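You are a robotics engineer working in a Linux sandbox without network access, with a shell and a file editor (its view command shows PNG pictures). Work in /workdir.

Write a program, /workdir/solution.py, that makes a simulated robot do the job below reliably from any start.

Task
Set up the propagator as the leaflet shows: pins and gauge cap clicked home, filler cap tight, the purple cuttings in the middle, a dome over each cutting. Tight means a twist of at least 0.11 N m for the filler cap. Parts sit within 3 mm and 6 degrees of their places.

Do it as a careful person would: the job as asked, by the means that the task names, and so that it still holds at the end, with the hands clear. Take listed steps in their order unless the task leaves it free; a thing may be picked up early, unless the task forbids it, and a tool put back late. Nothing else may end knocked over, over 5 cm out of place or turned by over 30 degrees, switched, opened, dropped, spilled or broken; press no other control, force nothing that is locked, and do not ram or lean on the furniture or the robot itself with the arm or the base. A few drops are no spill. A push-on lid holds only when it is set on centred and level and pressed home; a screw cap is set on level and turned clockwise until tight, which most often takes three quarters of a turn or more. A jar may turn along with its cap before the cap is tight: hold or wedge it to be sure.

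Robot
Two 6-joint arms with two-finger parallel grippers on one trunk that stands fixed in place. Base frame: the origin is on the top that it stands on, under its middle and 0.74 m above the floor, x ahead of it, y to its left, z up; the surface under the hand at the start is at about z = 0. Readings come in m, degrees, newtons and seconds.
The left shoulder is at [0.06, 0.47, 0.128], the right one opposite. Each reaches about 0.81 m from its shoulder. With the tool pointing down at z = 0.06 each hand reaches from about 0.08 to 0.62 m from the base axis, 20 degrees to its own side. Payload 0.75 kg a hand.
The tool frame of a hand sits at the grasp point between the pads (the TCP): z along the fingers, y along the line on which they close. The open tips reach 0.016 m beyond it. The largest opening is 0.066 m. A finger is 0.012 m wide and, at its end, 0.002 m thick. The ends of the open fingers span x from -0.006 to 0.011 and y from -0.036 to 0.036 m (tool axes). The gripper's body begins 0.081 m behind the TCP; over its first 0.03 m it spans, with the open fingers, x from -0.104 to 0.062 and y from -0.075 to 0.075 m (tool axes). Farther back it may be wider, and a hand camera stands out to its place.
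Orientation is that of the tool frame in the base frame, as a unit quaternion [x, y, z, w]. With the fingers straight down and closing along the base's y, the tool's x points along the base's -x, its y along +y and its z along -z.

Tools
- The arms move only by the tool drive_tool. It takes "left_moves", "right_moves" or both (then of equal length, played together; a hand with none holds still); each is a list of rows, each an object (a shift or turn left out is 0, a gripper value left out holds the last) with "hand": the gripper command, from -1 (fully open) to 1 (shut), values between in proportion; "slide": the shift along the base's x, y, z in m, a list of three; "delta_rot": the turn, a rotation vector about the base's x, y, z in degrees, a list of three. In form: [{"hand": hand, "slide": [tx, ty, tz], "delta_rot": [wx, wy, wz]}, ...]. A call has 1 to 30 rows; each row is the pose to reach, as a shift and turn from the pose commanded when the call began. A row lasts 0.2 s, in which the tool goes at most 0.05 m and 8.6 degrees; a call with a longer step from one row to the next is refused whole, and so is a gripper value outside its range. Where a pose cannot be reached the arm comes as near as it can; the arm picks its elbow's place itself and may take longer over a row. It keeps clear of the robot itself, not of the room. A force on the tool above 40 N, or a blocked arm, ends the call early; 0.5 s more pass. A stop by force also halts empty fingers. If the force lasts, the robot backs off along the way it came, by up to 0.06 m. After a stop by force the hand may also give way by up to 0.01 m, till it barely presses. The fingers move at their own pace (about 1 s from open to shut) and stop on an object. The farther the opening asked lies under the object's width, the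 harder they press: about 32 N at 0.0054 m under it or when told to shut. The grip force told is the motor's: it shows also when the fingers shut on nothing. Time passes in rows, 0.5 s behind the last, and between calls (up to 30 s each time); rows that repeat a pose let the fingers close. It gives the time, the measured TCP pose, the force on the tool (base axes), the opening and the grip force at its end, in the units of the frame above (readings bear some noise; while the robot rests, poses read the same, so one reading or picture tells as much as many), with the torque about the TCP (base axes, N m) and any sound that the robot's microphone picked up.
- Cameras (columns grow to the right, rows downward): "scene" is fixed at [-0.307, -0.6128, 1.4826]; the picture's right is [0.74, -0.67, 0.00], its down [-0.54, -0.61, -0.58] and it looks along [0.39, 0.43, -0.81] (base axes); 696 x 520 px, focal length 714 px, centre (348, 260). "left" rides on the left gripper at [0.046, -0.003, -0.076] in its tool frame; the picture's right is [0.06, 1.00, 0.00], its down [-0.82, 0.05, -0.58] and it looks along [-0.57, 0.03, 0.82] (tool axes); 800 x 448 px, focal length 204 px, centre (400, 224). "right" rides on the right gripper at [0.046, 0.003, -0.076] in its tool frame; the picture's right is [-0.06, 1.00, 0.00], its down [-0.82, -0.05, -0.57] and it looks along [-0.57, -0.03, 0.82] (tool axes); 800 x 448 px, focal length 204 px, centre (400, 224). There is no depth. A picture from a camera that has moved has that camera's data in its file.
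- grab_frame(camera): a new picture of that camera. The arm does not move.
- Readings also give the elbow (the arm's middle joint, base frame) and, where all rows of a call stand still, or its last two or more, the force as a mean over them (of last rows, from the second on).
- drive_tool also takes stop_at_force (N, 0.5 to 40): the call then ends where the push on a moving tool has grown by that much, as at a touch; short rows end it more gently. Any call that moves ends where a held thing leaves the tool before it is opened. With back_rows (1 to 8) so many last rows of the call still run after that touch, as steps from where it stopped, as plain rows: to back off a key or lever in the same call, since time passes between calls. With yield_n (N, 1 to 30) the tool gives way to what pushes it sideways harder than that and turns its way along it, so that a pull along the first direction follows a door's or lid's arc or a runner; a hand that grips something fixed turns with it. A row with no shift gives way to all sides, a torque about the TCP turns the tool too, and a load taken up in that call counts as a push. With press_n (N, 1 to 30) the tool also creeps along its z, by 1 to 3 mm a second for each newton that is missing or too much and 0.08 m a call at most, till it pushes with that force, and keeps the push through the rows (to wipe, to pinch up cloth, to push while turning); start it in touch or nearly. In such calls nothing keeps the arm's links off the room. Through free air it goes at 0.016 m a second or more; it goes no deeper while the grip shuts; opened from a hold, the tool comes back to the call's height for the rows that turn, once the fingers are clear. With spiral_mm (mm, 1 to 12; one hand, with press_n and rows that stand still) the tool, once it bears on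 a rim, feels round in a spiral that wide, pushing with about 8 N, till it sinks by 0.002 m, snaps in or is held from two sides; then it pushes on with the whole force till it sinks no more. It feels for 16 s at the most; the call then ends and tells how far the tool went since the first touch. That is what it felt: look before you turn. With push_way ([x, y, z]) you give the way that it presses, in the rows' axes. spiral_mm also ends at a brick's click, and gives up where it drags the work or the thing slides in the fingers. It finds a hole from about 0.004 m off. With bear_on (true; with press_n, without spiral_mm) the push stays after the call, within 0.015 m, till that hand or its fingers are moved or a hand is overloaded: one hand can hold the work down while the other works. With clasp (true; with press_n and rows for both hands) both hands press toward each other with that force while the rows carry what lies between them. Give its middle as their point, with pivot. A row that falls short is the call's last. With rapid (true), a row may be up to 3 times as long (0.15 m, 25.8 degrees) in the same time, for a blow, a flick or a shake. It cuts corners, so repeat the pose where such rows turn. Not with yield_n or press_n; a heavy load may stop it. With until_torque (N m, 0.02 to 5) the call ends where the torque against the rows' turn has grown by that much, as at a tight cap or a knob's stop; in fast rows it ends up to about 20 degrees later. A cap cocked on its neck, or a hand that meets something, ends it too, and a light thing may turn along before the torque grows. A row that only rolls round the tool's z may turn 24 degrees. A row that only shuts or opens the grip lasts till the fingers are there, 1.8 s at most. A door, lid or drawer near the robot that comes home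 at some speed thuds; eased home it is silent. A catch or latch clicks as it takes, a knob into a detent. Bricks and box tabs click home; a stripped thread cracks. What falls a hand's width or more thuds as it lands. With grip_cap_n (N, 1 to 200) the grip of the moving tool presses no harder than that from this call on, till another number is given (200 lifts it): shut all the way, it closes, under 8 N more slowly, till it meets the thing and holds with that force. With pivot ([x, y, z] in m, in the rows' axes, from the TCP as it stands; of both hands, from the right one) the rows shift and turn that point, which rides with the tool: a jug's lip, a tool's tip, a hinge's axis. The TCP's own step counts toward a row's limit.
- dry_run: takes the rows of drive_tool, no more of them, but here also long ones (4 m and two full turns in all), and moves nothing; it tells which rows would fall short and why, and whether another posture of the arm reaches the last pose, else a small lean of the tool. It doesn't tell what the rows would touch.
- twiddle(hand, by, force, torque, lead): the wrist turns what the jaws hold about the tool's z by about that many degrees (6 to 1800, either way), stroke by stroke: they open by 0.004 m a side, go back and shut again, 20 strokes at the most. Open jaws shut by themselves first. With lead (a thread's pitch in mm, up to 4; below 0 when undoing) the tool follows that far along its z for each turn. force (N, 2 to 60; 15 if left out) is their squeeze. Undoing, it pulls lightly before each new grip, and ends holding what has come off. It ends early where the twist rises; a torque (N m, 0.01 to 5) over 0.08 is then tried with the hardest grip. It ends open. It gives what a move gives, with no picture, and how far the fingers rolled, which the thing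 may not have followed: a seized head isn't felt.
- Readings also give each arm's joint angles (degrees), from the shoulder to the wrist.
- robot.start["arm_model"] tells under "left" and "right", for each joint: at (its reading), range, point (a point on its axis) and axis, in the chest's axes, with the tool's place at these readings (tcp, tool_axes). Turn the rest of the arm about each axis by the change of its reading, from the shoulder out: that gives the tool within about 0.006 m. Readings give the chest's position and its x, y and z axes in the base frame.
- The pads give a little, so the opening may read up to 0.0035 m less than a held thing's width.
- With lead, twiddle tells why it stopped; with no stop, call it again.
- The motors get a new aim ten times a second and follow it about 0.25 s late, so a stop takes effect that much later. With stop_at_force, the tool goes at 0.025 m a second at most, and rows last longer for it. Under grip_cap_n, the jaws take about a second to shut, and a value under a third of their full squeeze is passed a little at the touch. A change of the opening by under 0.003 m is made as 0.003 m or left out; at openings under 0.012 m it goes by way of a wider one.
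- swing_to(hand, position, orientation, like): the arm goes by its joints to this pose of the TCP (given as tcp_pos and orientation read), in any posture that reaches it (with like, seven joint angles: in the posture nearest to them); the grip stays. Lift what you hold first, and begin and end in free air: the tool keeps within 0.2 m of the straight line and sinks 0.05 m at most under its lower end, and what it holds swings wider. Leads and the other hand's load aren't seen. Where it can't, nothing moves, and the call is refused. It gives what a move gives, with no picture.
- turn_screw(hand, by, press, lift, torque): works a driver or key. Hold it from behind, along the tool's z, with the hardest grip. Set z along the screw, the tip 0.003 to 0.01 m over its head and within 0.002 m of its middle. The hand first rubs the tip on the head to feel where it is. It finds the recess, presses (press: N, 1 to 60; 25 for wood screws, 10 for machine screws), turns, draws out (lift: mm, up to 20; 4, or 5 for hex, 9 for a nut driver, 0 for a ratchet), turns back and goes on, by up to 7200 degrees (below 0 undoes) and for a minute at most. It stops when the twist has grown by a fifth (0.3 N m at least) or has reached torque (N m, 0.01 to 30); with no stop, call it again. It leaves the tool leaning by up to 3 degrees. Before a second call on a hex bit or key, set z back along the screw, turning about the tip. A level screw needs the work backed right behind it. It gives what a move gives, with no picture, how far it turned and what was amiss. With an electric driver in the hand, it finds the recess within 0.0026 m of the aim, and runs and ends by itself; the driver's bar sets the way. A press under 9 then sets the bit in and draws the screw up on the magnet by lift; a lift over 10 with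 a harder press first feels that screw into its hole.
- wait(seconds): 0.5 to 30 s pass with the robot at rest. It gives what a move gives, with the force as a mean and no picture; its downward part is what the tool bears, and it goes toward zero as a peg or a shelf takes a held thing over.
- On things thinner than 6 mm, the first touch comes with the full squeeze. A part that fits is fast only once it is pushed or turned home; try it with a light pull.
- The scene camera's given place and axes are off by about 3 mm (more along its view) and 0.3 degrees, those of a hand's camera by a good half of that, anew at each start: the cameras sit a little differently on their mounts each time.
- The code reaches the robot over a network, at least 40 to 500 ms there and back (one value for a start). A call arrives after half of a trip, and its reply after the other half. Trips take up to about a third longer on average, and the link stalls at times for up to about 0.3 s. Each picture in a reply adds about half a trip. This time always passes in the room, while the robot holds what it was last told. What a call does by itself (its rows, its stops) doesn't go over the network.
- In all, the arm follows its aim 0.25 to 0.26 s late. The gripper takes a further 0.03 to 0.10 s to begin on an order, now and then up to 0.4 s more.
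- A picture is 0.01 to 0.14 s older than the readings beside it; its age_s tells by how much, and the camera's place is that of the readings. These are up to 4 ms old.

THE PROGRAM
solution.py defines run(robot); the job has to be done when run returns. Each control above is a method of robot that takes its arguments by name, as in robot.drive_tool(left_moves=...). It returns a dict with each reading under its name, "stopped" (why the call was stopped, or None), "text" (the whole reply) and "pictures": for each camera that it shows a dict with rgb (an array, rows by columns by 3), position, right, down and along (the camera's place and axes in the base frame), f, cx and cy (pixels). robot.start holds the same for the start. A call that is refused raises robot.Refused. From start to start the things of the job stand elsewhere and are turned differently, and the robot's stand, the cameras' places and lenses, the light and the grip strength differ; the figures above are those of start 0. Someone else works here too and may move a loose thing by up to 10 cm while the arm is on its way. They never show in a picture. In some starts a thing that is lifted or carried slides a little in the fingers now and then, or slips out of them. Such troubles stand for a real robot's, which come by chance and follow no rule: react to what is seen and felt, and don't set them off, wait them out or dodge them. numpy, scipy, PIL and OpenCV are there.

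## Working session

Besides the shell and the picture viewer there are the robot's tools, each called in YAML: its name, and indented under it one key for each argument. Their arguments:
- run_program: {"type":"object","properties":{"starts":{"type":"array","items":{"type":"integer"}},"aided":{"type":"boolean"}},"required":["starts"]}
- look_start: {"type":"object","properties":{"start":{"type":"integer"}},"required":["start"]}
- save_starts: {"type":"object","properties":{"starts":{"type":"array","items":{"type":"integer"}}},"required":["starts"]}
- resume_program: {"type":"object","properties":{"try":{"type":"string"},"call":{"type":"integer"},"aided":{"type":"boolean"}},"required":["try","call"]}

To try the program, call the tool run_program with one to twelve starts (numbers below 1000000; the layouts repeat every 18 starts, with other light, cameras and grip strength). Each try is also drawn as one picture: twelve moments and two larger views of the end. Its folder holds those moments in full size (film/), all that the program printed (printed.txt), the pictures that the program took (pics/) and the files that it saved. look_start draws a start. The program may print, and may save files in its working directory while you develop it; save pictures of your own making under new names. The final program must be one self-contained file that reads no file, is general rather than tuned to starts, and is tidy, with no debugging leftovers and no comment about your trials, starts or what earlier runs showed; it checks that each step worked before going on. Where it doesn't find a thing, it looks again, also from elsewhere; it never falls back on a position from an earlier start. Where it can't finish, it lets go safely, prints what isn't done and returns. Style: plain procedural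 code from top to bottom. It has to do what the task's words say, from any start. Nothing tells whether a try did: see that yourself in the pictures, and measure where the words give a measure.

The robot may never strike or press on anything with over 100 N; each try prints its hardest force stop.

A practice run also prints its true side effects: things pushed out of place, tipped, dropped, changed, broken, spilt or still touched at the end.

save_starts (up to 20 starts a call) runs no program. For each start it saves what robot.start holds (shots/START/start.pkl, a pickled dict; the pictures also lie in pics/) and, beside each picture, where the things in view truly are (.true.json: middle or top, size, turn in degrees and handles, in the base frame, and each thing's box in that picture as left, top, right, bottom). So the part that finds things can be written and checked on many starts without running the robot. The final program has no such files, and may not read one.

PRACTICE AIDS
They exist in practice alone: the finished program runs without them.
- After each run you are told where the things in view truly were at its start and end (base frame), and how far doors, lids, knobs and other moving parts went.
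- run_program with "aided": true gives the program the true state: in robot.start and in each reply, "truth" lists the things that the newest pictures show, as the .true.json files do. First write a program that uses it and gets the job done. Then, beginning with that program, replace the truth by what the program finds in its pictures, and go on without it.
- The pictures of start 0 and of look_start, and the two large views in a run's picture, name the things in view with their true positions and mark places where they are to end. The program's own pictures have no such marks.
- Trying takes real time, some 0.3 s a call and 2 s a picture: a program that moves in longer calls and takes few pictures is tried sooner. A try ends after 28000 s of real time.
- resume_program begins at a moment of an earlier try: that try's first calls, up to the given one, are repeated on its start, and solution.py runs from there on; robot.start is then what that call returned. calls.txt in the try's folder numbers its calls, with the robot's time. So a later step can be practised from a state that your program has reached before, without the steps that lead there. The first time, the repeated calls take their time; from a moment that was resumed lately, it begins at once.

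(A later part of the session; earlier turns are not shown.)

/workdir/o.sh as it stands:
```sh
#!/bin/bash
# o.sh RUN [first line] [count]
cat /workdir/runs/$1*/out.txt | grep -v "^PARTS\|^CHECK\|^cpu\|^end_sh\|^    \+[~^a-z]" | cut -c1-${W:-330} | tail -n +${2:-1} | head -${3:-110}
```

View /workdir/v/a.png

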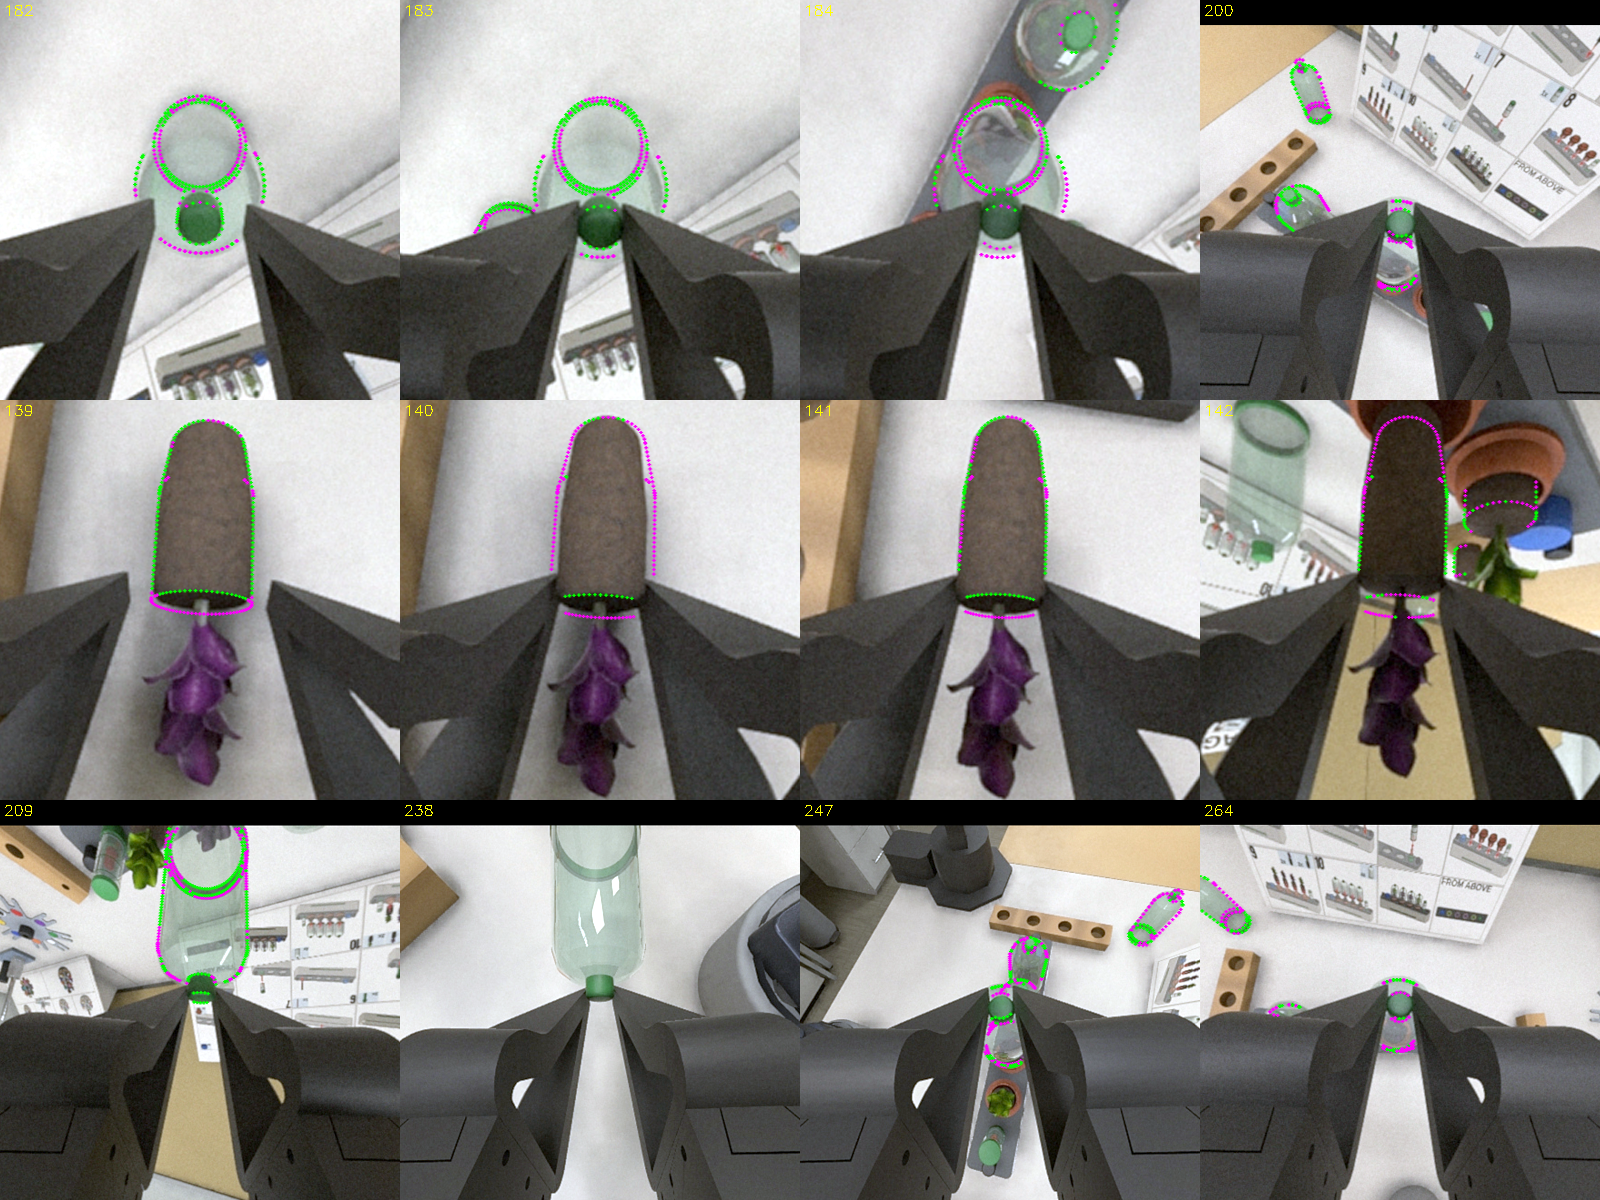

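```bash
cd /workdir; W=170 ./o.sh 028_start23 1 900 | awk '/INSTALL \(.dome/{p=1} p' | grep -v "dry_run\|lined\|shut" | head -44; echo; W=150 ./o.sh 028_start24 1 900 | awk '/INSTALL \(.float/{p=1} /INSTALL \(.gauge/{p=0} p' | grep -v "dry_run\|shut\|BLOCKED" | head -44;  W=150 ./o.sh 028_start26 1 900 | awk '/INSTALL \(.cutt/{exit} 1' | grep "held\|INSTALL" | cut -c1-100
```

```text
== INSTALL ('dome', -87, 18.6)
PLAN 921 v166 dome@[486 225  46] left take yaw-30 tilt0 put yaw-33 tilt0 
  v170 held dome [0.54, 0.54, 0.54, 0.56]  [-0.2  0.   0.3] [-0.  -0.1 -0. ]
  lower [ 0.  0. 18.] off [ 0.27  0.29 17.8 ]
  lower [0. 0. 1.] off [-0.1  -0.44  2.75]
  v173 see dome [0.68, 0.68, 0.66, 0.81]  [ 6.6 -0.  -2.2] [ 0.2 -3.8 -0. ]
!! 959 v173 the dome does not sit right; trying again
SEARCH 959 v174 dome {}
  after search ['dome@[514 457  46]', 'dome@[464  -3  46]', 'dome@[473  83  46]', 'dome@[356 223 116]'] []
== INSTALL ('dome', -29, 18.6)
PLAN 974 v178 dome@[473  83  46] left take yaw-45 tilt14 put yaw-48 tilt14 
  v180 held dome [0.47, 0.53, 0.54, 0.59]  [-0.8 -0.3 -0.5] [ 0.2 -0.  -0. ]
  v181 held dome [0.52, 0.52, 0.48, 0.5]  [ 0.4 -0.1  0.2] [0.  0.4 0. ]
  v182 held dome [0.49, 0.49, 0.45, 0.47]  [-0.2 -0.1  0.2] [ 0.1 -0.1 -0. ]
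  lower [ 0.  0. 18.] off [-0.14  1.19 17.6 ]
  v183 held dome [0.49, 0.49, 0.79, 0.82]  [-9.6 -0.7  4.8] [-0.4 -5.9 -0.8]
  lower [0. 0. 1.] off [2.41 1.65 6.74]
  v185 held dome [0.41, 0.41, 0.81, 0.86]  [ 4.4 -0.  -2.4] [ 0.1  3.6 -0. ]
  lower [0. 0. 1.] off [-0.38 -0.25  2.7 ]
  MISFIT 1029 v189 dome [ 1.49 -0.52  0.6 ] 
== INSTALL ('dome', 29, 18.6)
PLAN 1031 v190 dome@[464  -3  46] left take yaw-44 tilt29 put yaw-48 tilt29 
  v190 see dome [0.01, 0.01, 0.0] FAIL [0. 0. 0.] [0. 0. 0.]
!! 1035 v190 the dome is not where it was; trying again
SEARCH 1037 v191 dome {}
  after search ['dome@[514 457  46]', 'dome@[352 164 116]', 'dome@[356 222 116]', 'dome@[290  65  28] ax[-0.72  0.69  0.08]'] []
PLAN 1052 v194 dome@[290  65  28] ax[-0.72  0.69  0.08] left take yaw136 tilt43 put yaw-78 tilt41 
  v194 see dome [0.04, 0.11, 0.14] FAIL [0. 0. 0.] [0. 0. 0.]
!! 1057 v194 the dome is not where it was; trying again
SEARCH 1059 v195 dome {}
  after search ['dome@[514 457  46]', 'dome@[352 164 116]', 'dome@[356 222 116]', 'dome@[439 -81  46]'] []
PLAN 1074 v199 dome@[439 -81  46] left take yaw-59 tilt41 put yaw-18 tilt41 
  v199 see dome [0.22, 0.55, 0.61]  [-2.   2.9  0. ] [-0.  -0.1  0. ]
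  v200 see dome [0.58, 0.58, 0.57]  [-0.1  0.3 -0. ] [-0. -0.  0.]
  v201 held dome [0.54, 0.56, 0.55, 0.57]  [-1.  -0.8 -0.4] [ 0.2  0.1 -0.2]
  v202 held dome [0.56, 0.57, 0.56, 0.57]  [-0.1 -0.1  0. ] [ 0. -0. -0.]
  v202 see deck [-1, -1, -1, -1] FAIL [0. 0. 0.] [0. 0. 0.]
!! 1092 v202 the trough has moved; trying again
  v203 held dome [0.55, 0.55, 0.55, 0.54]  [ 0.2 -0.1 -0.1] [ 0.   0.1 -0. ]
SEARCH 1116 v208 dome {}
  after search ['dome@[514 457  46]', 'dome@[353 164 117]', 'dome@[356 222 116]', 'dome@[437 -80  46]'] []
PLAN 1133 v212 dome@[437 -80  46] right take yaw-59 tilt50 put yaw-93 tilt49 
  v212 see dome [0.48, 0.49, 0.49] FAIL [0. 0. 0.] [0. 0. 0.]
!! 1137 v212 the dome is not where it was; trying again

== INSTALL ('float', 134, -34.2)
PLAN 467 v81 float@[ 387 -132   47] right take yaw14 tilt30 put yaw63 tilt30 
  v84 held float [0.66, 0.66, 0.8, 0.81]  [-2.6 -0.1  1.3] [-0.  -1.4 -0. ]
  lined 494 v85 [-0.28 -0.43 75.5 ]
  lower [ 0.  0. 60.] off [-5.21  3.86 68.64]
  lined 514 v89 [ 0.14 -0.02 71.48]
  lower [ 0.  0. 60.] off [-0.74  0.06 69.67]
  lined 527 v92 [ 1.79 -0.21 74.9 ]
  lower [-1. -2. 60.] off [-0.35  0.34 69.61]
  lined 540 v95 [-1.68  1.41 74.1 ]
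  lower [ 1.  2. 60.] off [-5.66  3.31 68.84]
  lined 552 v98 [-1.08 -1.67 74.57]
  lower [-2.  1. 60.] off [-4.93 -0.18 68.8 ]
  lined 569 v102 [ 0.73  1.71 71.46]
  lower [ 2. -1. 60.] off [-0.09  1.77 61.75]
  lower [ 2. -1.  2.] off [-5.93  5.03 60.18]
!! 575 v103 the float does not go in; trying again
  LEG 575 right [20.   20.   -3.32]
  v104 held float [0.52, 0.52, 0.86, 0.86]  [16.5  0.4 -7.7] [-0.1 12.6  0.5]
SEARCH 587 v105 float {}
  after search ['float@[ 439 -124    6] ax[1.   0.04 0.03]'] []
PLAN 603 v109 float@[ 439 -124    6] ax[1.   0.04 0.03] right take yaw2 tilt1 put yaw59 tilt0 via [ 0.068 -0.126  0.004]
  v109 see float [0.53, 0.59, 0.59]  [-0.2 -1.7 -0. ] [-0.1  0.1  1.4]
  v110 see float [0.52, 0.52, 0.51]  [0.4 0.8 0. ] [-0.  -0.1 -0.5]
  LEG 615 right [-4.64 20.   20.  ]
  v111 held float [0.48, 0.47, 0.89, 0.79]  [ -3.8   0.1 -32.5] [ 0.5 23.5  0.2]
PLAN 625 v112 float@[ 90 -88   4] ax[0.5  0.87 0.  ] right take yaw59 tilt40 put yaw18 tilt50 
  v112 see float [0.58, 0.61, 0.98]  [3.8 6.7 0.1] [ 0.4 -0.2  0.4]
  lined 655 v116 [-0.09 -0.87 71.85]
  lower [ 0.  0. 60.] off [-0.4   0.26 59.31]
  lower [0. 0. 2.] off [0.55 1.19 1.08]
  MISFIT 667 v118 float [0.41 0.21 1.44] 
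== INSTALL ('deck', 0, 52)
== INSTALL ('pin', -166, -6.2)
  v39 held pin [0.42, 0.42, 0.95]  [-2.3  0.1 -0.3] [0.  0.1 0.2]
== INSTALL ('pin', 166, -6.2)
== INSTALL ('filler cap', -134, 15.5)
  v71 held filler cap [0.73, 0.73]  [-0.6 -0.   0. ] [ 0.  -2.4  0. ]
== INSTALL ('tube', 134, -36.2)
== INSTALL ('float', 134, -34.2)
== INSTALL ('gauge cap', 134, 27.8)
== INSTALL ('pot', -87, -10.2)
== INSTALL ('pot', -29, -10.2)
== INSTALL ('pot', 29, -10.2)
== INSTALL ('pot', 87, -10.2)
```

```bash
cd /workdir && wc -l src/* && cat src/a_model.py src/b_see.py
```

```text
  245 src/a_model.py
  379 src/b_see.py
  320 src/c_find.py
  170 src/d_move.py
  223 src/e_plan.py
  504 src/f_job.py
 1841 total
"""Set up the propagator as its leaflet shows.

The hand cameras do all the seeing. One Kalman filter holds the arms' errors and the places of the
parts, and every picture refines it by matching the parts' edges. Each part is fetched with a grasp
that is clear of its neighbours, measured again in the fingers, put in its place and checked there.
"""
import cv2
import numpy as np
from scipy import ndimage
from scipy.spatial.transform import Rotation

MM = 0.001
DEG = np.pi / 180
HANDS = ('left', 'right')
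UP = np.array([0.0, 0.0, 1.0])
inverse = np.linalg.inv
norm = np.linalg.norm


# ---------------------------------------------------------------- poses

def turn(vector):
    return cv2.Rodrigues(np.array(vector, float))[0]


def turn_vector(matrix):
    return Rotation.from_matrix(matrix).as_rotvec()


def pose(place=(0, 0, 0), axes=np.eye(3)):
    frame = np.eye(4)
    frame[:3, :3], frame[:3, 3] = axes, place
    return frame


def apply(frame, points):
    return np.asarray(points) @ frame[:3, :3].T + frame[:3, 3]


def shifted(frame, offset):
    return pose(frame[:3, 3] + offset, frame[:3, :3])


def nudged(frame, twist):
    return pose(frame[:3, 3] + twist[:3], turn(twist[3:]) @ frame[:3, :3])


def twist_to(start, end):
    return np.r_[end[:3, 3] - start[:3, 3], turn_vector(end[:3, :3] @ start[:3, :3].T)]


def unit(vectors):
    return vectors / (norm(vectors, axis=-1, keepdims=True) + 1e-12)


def tool_axes(yaw, lean=0.0):
    """Fingers down, the camera looking towards yaw, the fingertips leaning that way (degrees)."""
    return turn(UP * yaw * DEG) @ turn([0, (180 - lean) * DEG, 0])


# ---------------------------------------------------------------- the arms

SHOULDER = {'left': np.array([0.06, 0.47, 0.128]), 'right': np.array([0.06, -0.47, 0.128])}
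JOINT_SIGN = {'left': np.array([-1, 1, 1, -1, 1, -1]), 'right': np.ones(6)}
ELBOW_OFFSET, LINK, HAND_LENGTH = 0.05955, 0.3, 0.1997
JOINT_AXES = np.array([[0, 0, 1], [0, 1, 0], [0, 1, 0], [0, 0, 1], [0, 1, 0], [0, 0, 1]], float)
JOINT_STEPS = np.array([[0, 0, 0], [0, 0, 0], [ELBOW_OFFSET, 0, LINK], [0, 0, 0.2], [0, 0, 0.1], [0, 0, 0.1]])
JOINT_RANGE = np.array([[-170, -99, 10, -170, -100, -170], [170, 66, 172, 170, 121, 170]]) * DEG
LINK_MASS = np.array([0, 0.79, 0.32, 0.41, 0.115, 0.65])
LINK_CENTRE = np.array([[0, 0, 0], [0.02, 0, 0.19], [0, 0, 0.105], [0, 0, 0.05], [0, 0, 0.05], [-0.0146, 0, 0.005]])
MAX_OPENING = 0.066


def chain(hand, joints):
    """The tool's pose, the joints' points and axes, and the torques that gravity puts on them."""
    place, axes, rows = SHOULDER[hand], np.eye(3), []
    for step, axis, angle, centre in zip(JOINT_STEPS, JOINT_AXES, joints, LINK_CENTRE):
        place = place + axes @ step
        axes = axes @ turn(axis * angle)
        rows.append((place, axes @ axis, place + axes @ centre))
    points, lines, centres = np.array(rows).transpose(1, 0, 2)
    mass = np.cumsum(LINK_MASS[::-1])[::-1]
    arm = np.cumsum((centres * LINK_MASS[:, None])[::-1], 0)[::-1] - points * mass[:, None]
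    load = 9.81 * (lines[:, 1] * arm[:, 0] - lines[:, 0] * arm[:, 1])
    return pose(place + axes[:, 2] * (HAND_LENGTH - 0.1), axes), points, lines, load


def jacobian(points, lines, at):
    return np.vstack([np.cross(lines, at - points).T, lines.T])


def joints_for(hand, tool):
    """Joint angles (elbow up) that reach a tool pose, or None."""
    wrist = tool[:3, 3] - HAND_LENGTH * tool[:3, 2] - SHOULDER[hand]
    span, upper = norm(wrist), np.hypot(ELBOW_OFFSET, LINK)
    if not 0.05 < span < upper + LINK - 0.002:
        return None
    base = np.arctan2(wrist[1], wrist[0])
    slope = np.arctan2(norm(wrist[:2]), wrist[2])
    shoulder = slope - np.arccos((upper ** 2 + span ** 2 - LINK ** 2) / (2 * upper * span))
    shoulder -= np.arctan2(ELBOW_OFFSET, LINK)
    forearm = slope + np.arccos((LINK ** 2 + span ** 2 - upper ** 2) / (2 * LINK * span))
    rest = (turn(UP * base) @ turn([0, forearm, 0])).T @ tool[:3, :3]
    return np.array([base, shoulder, forearm - shoulder, np.arctan2(rest[1, 2], rest[0, 2]),
                     np.arccos(np.clip(rest[2, 2], -1, 1)), np.arctan2(rest[2, 1], -rest[2, 0])])


def read_joints(hand, reply):
    """The joint angles of a reply, sharpened by its finer reading of the tool's pose."""
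    joints = np.array(reply[hand + '_joint angles'])[[0, 1, 3, 4, 5, 6]] * JOINT_SIGN[hand] * DEG
    tool, points, lines, _ = chain(hand, joints)
    read = pose(reply[hand + '_tcp_pos'], Rotation.from_quat(reply[hand + '_orientation']).as_matrix())
    weight = np.array([10, 10, 10, 1, 1, 1.0])
    rows = np.vstack([jacobian(points, lines, tool[:3, 3]) * weight[:, None], 1.25 * np.eye(6)])
    return joints + np.linalg.lstsq(rows, np.r_[twist_to(tool, read) * weight, np.zeros(6)], rcond=None)[0]


# ---------------------------------------------------------------- the parts (mm, z along their axis)

def rod(colour, z0, z1, radius, top_radius=None, x=0):
    return colour, [0, x, z0, z1, radius, radius if top_radius is None else top_radius]


def box(colour, z0, z1, half_x, half_y, x=0):
    return colour, [1, x, z0, z1, half_x, half_y]


POT_X, NECK_X, TUBE_X, PIN_X = (-87, -29, 29, 87), -134, 134, (-166, 166)
SOLIDS = {
    'trough': [box('side', 0, 59.7, 177.9, 30.9), box('white', 59.7, 60, 177.9, 30.9), box('hole', 4, 61, 155.1, 26)]
    + [rod('hole', 40, 61, 3.8, x=x) for x in PIN_X],
    'deck': [box('grey', 8, 15.8, 177.9, 29), rod('thread', 15.8, 26.7, 12, x=NECK_X), rod('hole', 7, 27.7, 9.15, x=NECK_X),
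             rod('hole', 7, 16.8, 8.15, x=TUBE_X)]
    + [rod('hole', 7, 16.8, 19.25, x=x) for x in POT_X] + [rod('hole', 7, 16.8, 3.65, x=x) for x in PIN_X],
    'pin': [rod('black', 0, 3, 2, 3.4), rod('black', 3, 22, 3.4), rod('black', 22, 36.9, 8.2)],
    'filler cap': [rod('blue', 0, 16.5, 15.55)],
    'tube': [rod('green', 0, 1.5, 6.2, 7.55), rod('green', 1.5, 52, 7.55), rod('green', 52, 64, 11.25),
             rod('green', 64, 72, 7.65), rod('hole', 2, 73, 5)],
    'float': [rod('red', 0, 2, 3, 4.2), rod('red', 2, 85, 4.2), rod('red', 85, 87, 4.2, 3)],
    'gauge cap': [rod('green', 48, 52.3, 10.8)],
    'pot': [rod('orange', 0, 26, 13.9, 19), rod('orange', 26, 28.8, 24.3), rod('orange', 28.8, 40, 19.3),
            rod('hole', 28, 41, 16.8)],
    'cutting': [rod('brown', 0, 16, 11, 14.25), rod('brown', 16, 49, 14.25, 14.8), rod('leaf', 58, 99, 13)],
    'dome': [rod('rim', 0, 5.9, 23.65), rod('hole', -1, 6.9, 21.6), rod('green', 82.2, 91.6, 6.75)],
}
CLEAR_SOLIDS = {'gauge cap': [rod('clear', 0, 51, 10.6)],
                'dome': [rod('clear', 6, 67, 22.9), rod('clear', 67, 75, 22.9, 20), rod('clear', 75, 82, 20, 8)]}
# What shows of a part that stands in a rack.
RACK_HEIGHT, RACK_FLOOR = 0.029, 0.005
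RACKED_SOLIDS = {'cutting': [rod('brown', 19, 49.5, 14.6, 14.7), SOLIDS['cutting'][2]],
                 'float': [rod('side', 20, 24, 4.2), rod('red', 24, 85, 4.2), SOLIDS['float'][2]]}
RINGS = {'gauge cap': [(2, 10.8), (27, 10.8), (43.5, 10.8)]}

# One finger in the tool's axes, y counted outwards from its pad: its outline for the camera, and two straight edges.
FINGER_OUTLINE = np.array([[8, 0, 15.6], [8, 2, 15.6], [21.1, 19.7, -39], [24.5, 21.5, -42.5], [26.9, 22.7, -46.1],
                           [28.2, 23.2, -50], [28.5, 23.5, -54.4], [24.9, 24, -59.5], [20.9, 24.2, -60.9], [22, 23.5, -72],
                           [22, 24, -82], [-15, 8, -82], [-18.6, 7.6, -66.7], [-21.3, 7.6, -59.3], [-27.2, 7.6, -51.3],
                           [-0.6, 0, 14]]) * MM
FINGER_EDGES = np.array([[[-2.81, 0.39, 12], [-25.6, 6.75, -50.3]], [[8.97, 2.53, 14], [16.57, 19.32, -24]]]) * MM


def shape(solids):
    sizes = np.array([solid[1] for solid in solids], float)
    return {'colour': np.array([solid[0] for solid in solids]), 'box': sizes[:, 0] > 0, 'size': sizes[:, 1:] * MM}


SHAPE = {kind: shape(solids) for kind, solids in SOLIDS.items()}
CLEAR_SHAPE = {kind: shape(solids) for kind, solids in CLEAR_SOLIDS.items()}
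RACKED_SHAPE = {kind: shape(solids) for kind, solids in RACKED_SOLIDS.items()}
HEIGHT = {kind: body['size'][body['colour'] != 'hole', 2].max() for kind, body in SHAPE.items()}
RADIUS = {kind: body['size'][:, 3:].max() for kind, body in SHAPE.items()}


def cast(body, eye, rays):
    """Where unit rays from the eye first meet a body: the distance and the colour there."""
    x, z0, z1, a, b = body['size'].T
    dx, dy, dz = np.where(abs(rays) < 1e-9, 1e-9, rays).T[:, :, None]
    ox, oy, oz = eye[0] - x, eye[1], eye[2]
    slabs = [np.sort([(low - o) / d, (high - o) / d], 0)
             for low, high, o, d in ((z0, z1, oz, dz), (-a, a, ox, dx), (-b, b, oy, dy))]
    taper = (b - a) / (z1 - z0)
    radius = a + taper * (oz - z0)
    square = dx ** 2 + dy ** 2 - (taper * dz) ** 2
    half = ox * dx + oy * dy - radius * taper * dz
    gap = half ** 2 - square * (ox ** 2 + oy ** 2 - radius ** 2)
    root = np.sqrt(np.maximum(gap, 0))
    first, second = (-half - root) / square, (-half + root) / square
    first = np.where((square < 0) & (taper * dz < 0), -np.inf, first)
    second = np.where((square < 0) & (taper * dz > 0), np.inf, second)
    enter = np.maximum(slabs[0][0], np.where(body['box'], np.maximum(slabs[1][0], slabs[2][0]), first))
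    leave = np.minimum(slabs[0][1], np.where(body['box'], np.minimum(slabs[1][1], slabs[2][1]), second))
    hole = body['colour'] == 'hole'
    depth = np.where(hole, leave, enter) + 1e-6
    within = (enter[:, None] < depth[:, :, None]) & (depth[:, :, None] < leave[:, None])
    depth = np.where((enter < leave) & (depth > 0) & within[:, :, ~hole].any(2) & ~within[:, :, hole].any(2), depth, 9.0)
    rows, nearest = np.arange(len(rays)), depth.argmin(1)
    depth = depth[rows, nearest]
    return depth, np.where(depth < 9, body['colour'][within[rows, nearest].argmax(1)], '')


def contains(body, points):
    x, z0, z1, a, b = body['size'].T
    px, py, pz = points[..., 0:1] - x, points[..., 1:2], points[..., 2:3]
    round_ = np.hypot(px, py) <= a + (b - a) * (pz - z0) / (z1 - z0)
    within = (pz >= z0) & (pz <= z1) & np.where(body['box'], (abs(px) <= a) & (abs(py) <= b), round_)
    hole = body['colour'] == 'hole'
    return within[..., ~hole].any(-1) & ~within[..., hole].any(-1)


def segment(start, end, step):
    """Points and tangents along a straight line."""
    start, end = np.array(start), np.array(end)
    count = int(norm(end - start) / step + 0.5)
    along = (np.arange(count)[:, None] + 0.5) / max(count, 1)
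    return np.hstack([start + along * (end - start), np.tile(unit(end - start), (count, 1))])


def circle(x, z, radius, step):
    angle = np.linspace(0, 2 * np.pi, max(8, int(2 * np.pi * radius / step)), endpoint=False)
    cos, sin = np.cos(angle), np.sin(angle)
    return np.column_stack([x + radius * cos, radius * sin, z + 0 * cos, -sin, cos, 0 * cos])


def contours(body, eye, step):
    """Points and tangents on every line of a body that may show as an edge from the eye."""
    lines = []
    for colour, is_box, (x, z0, z1, a, b) in zip(body['colour'], body['box'], body['size']):
        if colour in ('leaf', 'thread'):
            continue
        if colour == 'hole':
            z0, z1 = (z0 + MM, z1 - MM) if a == b or is_box else (z0, z1)
        if is_box:
            cut = 0 if colour == 'hole' else 9 * MM
            for z in (z0, z1) if z1 - z0 > MM else (z1,):
                for side in (-1, 1):
                    lines.append(segment([x - a + cut, side * b, z], [x + a - cut, side * b, z], 3 * step))
                    lines.append(segment([x + side * a, cut - b, z], [x + side * a, b - cut, z], step))
            continue
        lines += [circle(x, z0, a, step), circle(x, z1, b, step)]
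        ratio = (a + (b - a) * (eye[2] - z0) / (z1 - z0)) / np.hypot(eye[0] - x, eye[1])
        if colour != 'hole' and abs(ratio) < 1:
            for angle in np.arctan2(eye[1], eye[0] - x) + np.array([-1, 1]) * np.arccos(ratio):
                out = np.array([np.cos(angle), np.sin(angle), 0])
                lines.append(segment(a * out + [x, 0, z0], b * out + [x, 0, z1], step))
    return np.vstack(lines)


# ---------------------------------------------------------------- what is believed about arms and parts

world = {}
ARM_SIGMA = np.r_[np.array([1, 1, 1, 1.5, 2, 2]) * DEG, np.array([0, 0.1, 0.15, 0.3, 0.4, 0]) * DEG,
                  [1.5 * MM] * 3, [0.2 * DEG] * 3, [0.3 * MM] * 3, [0.08 * DEG] * 3]
OFFSET, FLEX, MOUNT, SLOP = (np.arange(6) + 6 * k for k in range(4))


def add_unknowns(sigma):
    old = len(world['mean'])
    world['mean'] = np.r_[world['mean'], np.zeros(len(sigma))]
    world['cov'] = np.pad(world['cov'], (0, len(sigma))) + np.diag(np.r_[np.zeros(old), np.square(sigma)])
    return np.arange(old, old + len(sigma))


def loosen(slots, sigma, keep=1.0):
    """Add doubt to some unknowns (a value for each, or a column for each way in which they may be off together),
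    keeping only a share of what was known about them."""
    ways = np.diag(sigma) if np.ndim(sigma) == 1 else sigma
    world['mean'][slots] *= keep
    world['cov'][slots] *= keep
    world['cov'][:, slots] *= keep
    world['cov'][np.ix_(slots, slots)] += ways @ ways.T


def doubt(across, up, tilt, yaw):
    return np.array([across * MM, across * MM, up * MM, tilt * DEG, tilt * DEG, yaw * DEG])


def arm_values(hand, which):
    return world['mean'][world['slots'][hand][which]]


def joint_error(hand, joints):
    return arm_values(hand, OFFSET) + arm_values(hand, FLEX) * chain(hand, joints)[3]


def true_tool(hand, joints):
    return nudged(chain(hand, joints + joint_error(hand, joints))[0], arm_values(hand, SLOP))


def tool_pose(hand):
    return true_tool(hand, read_joints(hand, world['reply']))


def camera_pose(view):
    return true_tool(view['hand'], view['joints']) @ nudged(view['mount'], arm_values(view['hand'], MOUNT))


def new_part(kind, frame, sigma):
    return {'kind': kind, 'frame': frame, 'hand': None, 'slots': add_unknowns(sigma), 'done': False}


def set_part(part, frame, sigma, hand=None):
    """Start the part's estimate afresh: in the base frame or, when held, in that hand's frame."""
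    part.update(frame=frame, hand=hand)
    loosen(part['slots'], sigma, keep=0.0)


def own_pose(part):
    return nudged(part['frame'], world['mean'][part['slots']])


def part_pose(part):
    return tool_pose(part['hand']) @ own_pose(part) if part['hand'] else own_pose(part)


def middle(part):
    return apply(part_pose(part), UP * HEIGHT[part['kind']] / 2)


def coupling(view, origin, part=None, held=False):
    """How the unknowns shift and turn a thing at the origin against the camera."""
    hand, joints = view['hand'], view['joints']
    slots, matrix = world['slots'][hand], np.zeros((6, len(world['mean'])))
    tool, points, lines, load = chain(hand, joints + joint_error(hand, joints))
< truncated lines 332-365 >
...) * [1, side, 1]


def mask_fingers(view):
    camera = nudged(view['mount'], arm_values(view['hand'], MOUNT))
    free = np.ones(view['rgb'].shape[:2], np.uint8)
    for side in (-1, 1):
        corners = project(view, camera, on_finger(FINGER_OUTLINE, side, view['opening']))[0]
        cv2.fillPoly(free, [np.round(corners).astype(np.int32)], 0)
    view['free'] = cv2.erode(free, np.ones((7, 7)), borderValue=0)
    world['cache'].clear()


def make_view(hand, picture, reply):
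    """A picture with its arm's readings, the fingers masked out and the table's colour taken as white."""
    joints = read_joints(hand, reply)
    left, _, right = np.linalg.svd(np.array([picture['right'], picture['down'], picture['along']]).T)
    view = {'hand': hand, 'joints': joints, 'opening': reply[hand + '_width'], 'rgb': picture['rgb'],
            'f': picture['f'], 'centre': np.array([picture['cx'], picture['cy']]) - 0.5,
            'mount': inverse(chain(hand, joints)[0]) @ pose(picture['position'], left @ right)}
    mask_fingers(view)
    spots = np.dstack(np.meshgrid(np.arange(0.0, 0.56, 0.008), np.arange(-0.4, 0.56, 0.008), [0.0]))
    pixels = project(view, camera_pose(view), spots)[0]
    colours = sample(view['rgb'], pixels)[sample(view['free'], pixels) > 0].astype(float)
    if len(colours) < 50:
        colours = view['rgb'][view['free'] > 0].astype(float)
    level = colours.min(1)
    view['white'] = np.median(colours[level >= 0.75 * np.percentile(level, 92)], 0).astype(np.float32)
    return view


def ramp(value, zero, one):
    return np.clip((value - zero) / (one - zero), 0, 1)


def likeness(view, colour):
    """An image that is near 1 where the picture has this colour; the newest view's images are kept."""
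    cache = world['cache']
    if cache.get('view') is not view:
        cache.clear()
        balanced = cv2.GaussianBlur(view['rgb'].astype(np.float32), (0, 0), 0.7) / view['white']
        cache.update(view=view, balanced=balanced, logs=np.log(balanced + 0.04))
    if colour not in cache:
        logs = cache['logs']
        red, blue, light = logs[..., 0] - logs[..., 1], logs[..., 2] - logs[..., 1], logs.mean(2)
        cache[colour] = view['free'] * {
            'white': lambda: light / 0.15,
            'grey': lambda: ramp(light, -0.3, -0.55) * ramp(light, -1.7, -1.3) * ramp(red, 0.1, 0.0) * ramp(blue, -0.05, 0.05),
            'black': lambda: ramp(light, -0.6, -1.0) * ramp(abs(red), 0.3, 0.15) * ramp(abs(blue), 0.4, 0.25),
            'blue': lambda: ramp(blue, 0.2, 0.45) * ramp(red, -0.1, -0.3),
            'green': lambda: ramp(red, -0.2, -0.5) * ramp(blue, 0.05, -0.1) * ramp(blue - red, -0.4, -0.15),
            'rim': lambda: (-red - 0.5 * light) / 0.3,
            'clear': lambda: ramp(red, -0.03, -0.12) * ramp(blue, 0.05, -0.02),
            'red': lambda: ramp(red + blue, 0.3, 0.8) * ramp(blue, 0.15, 0.0),
            'orange': lambda: ramp(red, 0.3, 0.55) * ramp(blue, 0.1, -0.1) * ramp(red, 1.2, 1.0),
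            'brown': lambda: ramp(light, -0.75, -1.5) * ramp(red, -0.05, 0.05) * ramp(red, 0.55, 0.38) * ramp(blue, 0.3, 0.15),
            'purple': lambda: ramp(red, 0.2, 0.45) * ramp(blue, 0.2, 0.45),
            'lime': lambda: ramp(red, -0.03, -0.15) * ramp(red - blue, 0.15, 0.5),
            'leaf': lambda: likeness(view, 'purple') + likeness(view, 'lime'),
            'table': lambda: ramp(light, -0.6, -0.35) * ramp(abs(red), 0.16, 0.08) * ramp(abs(blue), 0.22, 0.12),
        }[colour]().astype(np.float32)
    return cache[colour]


# ---------------------------------------------------------------- matching edges

def pose_in_view(part, view):
    """The part's pose when the picture was taken; a cutting's soft plug is squashed by the fingers."""
    if not part['hand']:
        return own_pose(part)
    squash = np.clip(view['opening'] / RADIUS['cutting'] / 2, 0.7, 1) if part['kind'] == 'cutting' else 1
    return true_tool(view['hand'], view['joints']) @ np.diag([1, squash, 1, 1]) @ own_pose(part)


def in_rack(kind, frame):
    return kind in RACKED_SHAPE and frame[2, 2] > 0.9 and abs(frame[2, 3] - RACK_FLOOR) < RACK_FLOOR / 2


def visible_lines(body, opaque, eye, pixel):
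    """A body's edges as seen from the eye: points, directions out of the part, and the colour inside."""
    lines = contours(body, eye, 3 * pixel)
    points, reach = lines[:, :3], norm(lines[:, :3] - eye, axis=1)
    across = unit(np.cross(points - eye, lines[:, 3:]))
    offsets = np.array([-1.8 * pixel, -0.05 * MM, 0.05 * MM, 1.8 * pixel])
    rays = unit(points + offsets[:, None, None] * across - eye).reshape(-1, 3)
    depth, colour = (values.reshape(4, -1) for values in cast(body, eye, rays))
    ahead = depth[1:3] - reach
    seen = (ahead.min(0) > -3 * MM) & (ahead.max(0) > -0.3 * MM) & (abs(ahead).min(0) < 3 * MM)
    seen &= (abs(ahead.sum(0)) > 0.04 * MM) & (colour[0] == colour[1]) & (colour[2] == colour[3])
    if body is not opaque:
        seen &= (colour[1] != colour[2]) & (cast(opaque, eye, unit(points - eye))[0] > reach)
    flip = (abs(ahead[1]) < abs(ahead[0])) & (colour[1] != 'white') | (colour[2] == 'white')
    inside = np.where((colour[1] == colour[2]) | (colour[1:3] == 'thread').any(0), '', np.where(flip, colour[2], colour[1]))
    seen &= ~np.isin(inside, ('side', 'leaf', 'thread'))
    return points[seen], np.where(flip[:, None], -across, across)[seen], lines[seen, 3:], inside[seen]


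def part_edges(part, view):
    """The part's edges that this view should show. Leaves hide a plug, and a dome's rim is lost against its pot."""
    kind, frame, camera = part['kind'], pose_in_view(part, view), camera_pose(view)
    eye = apply(inverse(frame), camera[:3, 3])
    pixel = norm(eye - UP * HEIGHT[kind] / 2) / view['f']
    opaque = (RACKED_SHAPE if in_rack(kind, frame) else SHAPE)[kind]
    found = [visible_lines(body, opaque, eye, pixel) for body in (opaque, CLEAR_SHAPE.get(kind)) if body]
    for z, radius in RINGS.get(kind, ()):
        line = circle(0, z * MM, radius * MM, 3 * pixel)
        rays = unit(line[:, :3] - eye)
        line = line[((rays * line[:, :3])[:, :2].sum(1) < 0) & (cast(SHAPE[kind], eye, rays)[0] == 9)]
        found.append((line[:, :3], unit(np.cross(line[:, :3] - eye, line[:, 3:])), line[:, 3:], ['ring'] * len(line)))
    points, across, tangents, inside = (np.concatenate(column) for column in zip(*found))
    points = apply(frame, points)
    seen = np.ones(len(points), bool)
    if kind == 'cutting':
        seen = sample(likeness(view, 'leaf'), project(view, camera, points)[0]) < 0.4
    if kind == 'dome' and 0.05 < frame[2, 3] < 0.11:
        seen = points[:, 2] > frame[2, 3] + 0.02
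    reach, rays = norm(points - camera[:3, 3], axis=1), unit(points - camera[:3, 3])
    for other in world['parts']:
        if other is not part and other['hand'] in (None, view['hand']) and len(points):
            back = inverse(pose_in_view(other, view))
            eye, local = apply(back, camera[:3, 3]), rays @ back[:3, :3].T
            near = norm(np.cross(local, eye), axis=1) < np.hypot(HEIGHT[other['kind']], RADIUS[other['kind']])
            if near.any():
                seen[near] &= cast(SHAPE[other['kind']], eye, local[near])[0] > reach[near] - 1.5 * MM
    return in_picture(view, frame[:3, 3], points[seen], across[seen] @ frame[:3, :3].T,
                      tangents[seen] @ frame[:3, :3].T, inside[seen])


def finger_edges(view):
    tool = true_tool(view['hand'], view['joints'])
    lines = np.vstack([segment(*apply(tool, on_finger(edge, side, view['opening'])), 1.5 * MM)
                       for edge in FINGER_EDGES for side in (-1, 1)])
    across = unit(np.cross(lines[:, :3] - camera_pose(view)[:3, 3], lines[:, 3:]))
    return in_picture(dict(view, free=np.ones_like(view['free'])), tool[:3, 3], lines[:, :3], across, lines[:, 3:],
                      np.full(len(lines), ''))


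def in_picture(view, origin, points, across, tangents, inside):
    """Edges as pixels and normals, with how they move for a shift and turn about the origin."""
    camera = camera_pose(view)
    pixels, depth = project(view, camera, points)
    keep = (depth > 0.01) & (sample(view['free'], pixels) > 0)
    pixels, depth, points = pixels[keep], depth[keep], points[keep]
    slope = view['f'] * camera[:3, :2].T - (pixels - view['centre'])[:, :, None] * camera[:3, 2]
    slope /= depth[:, None, None]
    normals = unit(np.einsum('nij,nj->ni', slope, tangents[keep]))[:, ::-1] * [1, -1]
    normals *= np.sign(np.einsum('ni,nij,nj->n', normals, slope, across[keep]))[:, None]
    motion = np.concatenate([slope, np.cross((points - origin)[:, None], slope)], 2)
    return {'pixels': pixels, 'normals': normals, 'motion': motion, 'inside': inside[keep], 'points': points}


def importance(edges):
    """Weights that let the few edge points at the ends of a slim part count like the many along its sides."""
    if 'grey' in edges['inside'] or 'white' in edges['inside']:
        weights = np.ones(len(edges['inside']))
    else:
        weights = np.exp(6 * (edges['normals'] @ edges['normals'].T - 1)).sum(1) ** -0.8
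    return weights / weights.mean()


def contrast(view, edges, pixels, blur=0.0):
    """For outline points at these pixels: how much more the inside has the part's colour than the outside."""
    values = np.zeros(pixels.shape[:-1])
    for colour in set(edges['inside']) - {''}:
        which, image = edges['inside'] == colour, likeness(view, 'rim' if colour == 'ring' else colour)
        if blur > 0.7:
            image = cv2.GaussianBlur(image, (0, 0), blur)
        out, at = edges['normals'][which] * max(1.5, blur), pixels[..., which, :]
        if colour == 'ring':
            value = sample(image, at) - (sample(image, at - 1.3 * out) + sample(image, at + 1.3 * out)) / 2
        else:
            value = sample(image, at - out) - sample(image, at + out)
        values[..., which] = value
    return values


def rough_match(view, edges, spread):
    """The shift and turn, within about the given covariance, that lays the outline on the part's colour."""
    random, best, weight = np.random.default_rng(0), np.zeros(6), inverse(spread + 1e-12 * np.eye(6))
    edges = {key: values[::len(values) // 150 + 1] for key, values in edges.items()}
    spread, counts = 2 * spread, importance(edges)
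    for _ in range(7):
        wander = np.sqrt(np.einsum('nij,jk,nik->n', edges['motion'], spread, edges['motion']).mean())
        if wander < 0.8:
            break
        tries = best + random.normal(size=(500, 6)) @ np.linalg.cholesky(spread + 1e-14 * np.eye(6)).T
        pixels = edges['pixels'] + np.einsum('nij,kj->kni', edges['motion'], tries)
        score = np.clip(contrast(view, edges, pixels, min(wander / 4, 6)), -1, 1) @ counts
        score *= np.exp(-0.01 * np.einsum('ki,ij,kj->k', tries, weight, tries))
        elite = tries[np.argsort(-score)[:25]]
        best, spread = elite[:10].mean(0), np.cov(elite.T) + 0.05 * spread
    return best


def edge_offsets(view, edges, reach):
    """How far along its normal each edge point finds an edge in the picture, and how clear that is."""
    steps = np.arange(-reach - 1, reach + 1.01, 0.5)
    pixels = edges['pixels'] + steps[:, None, None] * edges['normals']
    likeness(view, 'table')
    image = world['cache']['balanced']
    half = 0.7 * edges['normals']
    strength = norm(sample(image, pixels + half) - sample(image, pixels - half), axis=2)
    coloured = contrast(view, edges, pixels)
    strength = np.where(edges['inside'] == 'ring', np.maximum(0.3 * coloured, 0), strength)
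    fits = np.maximum(ramp(coloured, 0.0, 0.3), (edges['inside'] == '') + 0.7 * np.isin(edges['inside'], ('grey', 'black', 'clear')))
    before, peak, after = strength[:-2], strength[1:-1], strength[2:]
    level = np.clip(sample(image, edges['pixels']).mean(1) / 0.5, 0.5, 1)
    clear = ((peak >= before) & (peak > after)) * ramp(peak / level, 0.025, 0.08) * fits[1:-1]
    index = (clear * np.sqrt(peak) * np.exp(-(steps[1:-1, None] / reach) ** 2)).argmax(0), np.arange(peak.shape[1])
    bend = np.minimum(before[index] - 2 * peak[index] + after[index], -1e-6)
    return steps[1:-1][index[0]] + 0.25 * np.clip((before[index] - after[index]) / bend, -1, 1), clear[index]


def match(view, part=None, reaches=(3, 2, 1.5, 1.5), least=0.0, rough=True):
    """Fit a part (or else the fingers) to the view. Returns the share of its outline that was found,
    or None if too little of it is in view; the belief is changed only if that share reaches least."""
    prior, cov = world['mean'].copy(), world['cov']

    def linearise():
        frame = pose_in_view(part, view) if part else true_tool(view['hand'], view['joints'])
        edges = part_edges(part, view) if part else finger_edges(view)
        return edges, coupling(view, frame[:3, 3], part, held=not part or bool(part['hand']))

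    edges, link = linearise()
    if len(edges['pixels']) < 12:
        return None
    spread = link @ cov @ link.T
    if part and rough:
        world['mean'] = prior + cov @ link.T @ np.linalg.solve(spread, rough_match(view, edges, spread))
    for reach in reaches:
        edges, link = linearise()
        if len(edges['pixels']) < 12:
            world['mean'] = prior
            return None
        (offsets, clear), counts = edge_offsets(view, edges, reach), importance(edges)
        rows = np.einsum('ni,nij->nj', edges['normals'], edges['motion'])
        spread, so_far, step = link @ cov @ link.T, link @ (world['mean'] - prior), np.zeros(6)
        for scale in (reach, reach / 2, reach / 3):
            weights = counts * clear / (1 + ((offsets - rows @ step) / scale) ** 2) ** 2
            weights *= 1 / 0.3 ** 2 / (1 + weights.sum() / 30)
            info = rows.T @ (rows * weights[:, None])
            gain = inverse(info @ spread + np.eye(6))
            pull = gain @ (rows.T @ (weights * offsets) + info @ so_far)
            step = spread @ pull - so_far
        world['mean'] = prior + cov @ link.T @ pull
    counts *= np.where(np.isin(edges['inside'], ('', 'clear')), 0.25, 1.0)
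    share = counts @ (clear * (abs(offsets - rows @ step) < 1)) / max(counts.sum(), 8)
    if share < least:
        world['mean'] = prior
    else:
        cov = cov - cov @ link.T @ gain @ info @ link @ cov
        world['cov'] = (cov + cov.T) / 2
    return share


def begin_view(view):
    """The arm's unmodelled error fades with the way it has gone since its last picture."""
    hand = view['hand']
    keep = np.exp(-norm(view['joints'] - world['seen from'].get(hand, 9)) / 0.3)
    loosen(world['slots'][hand][SLOP], ARM_SIGMA[SLOP] * np.sqrt(1 - keep ** 2), keep)
    world['seen from'][hand] = view['joints']


def reset_world():
    world.clear()
    world.update(mean=np.zeros(0), cov=np.zeros((0, 0)), parts=[], cache={}, arms={}, tried=[], snapped=False)
    world.update({'seen from': {}, 'open view': {}, 'base lost': False})
    world['slots'] = {hand: add_unknowns(ARM_SIGMA) for hand in HANDS}
```

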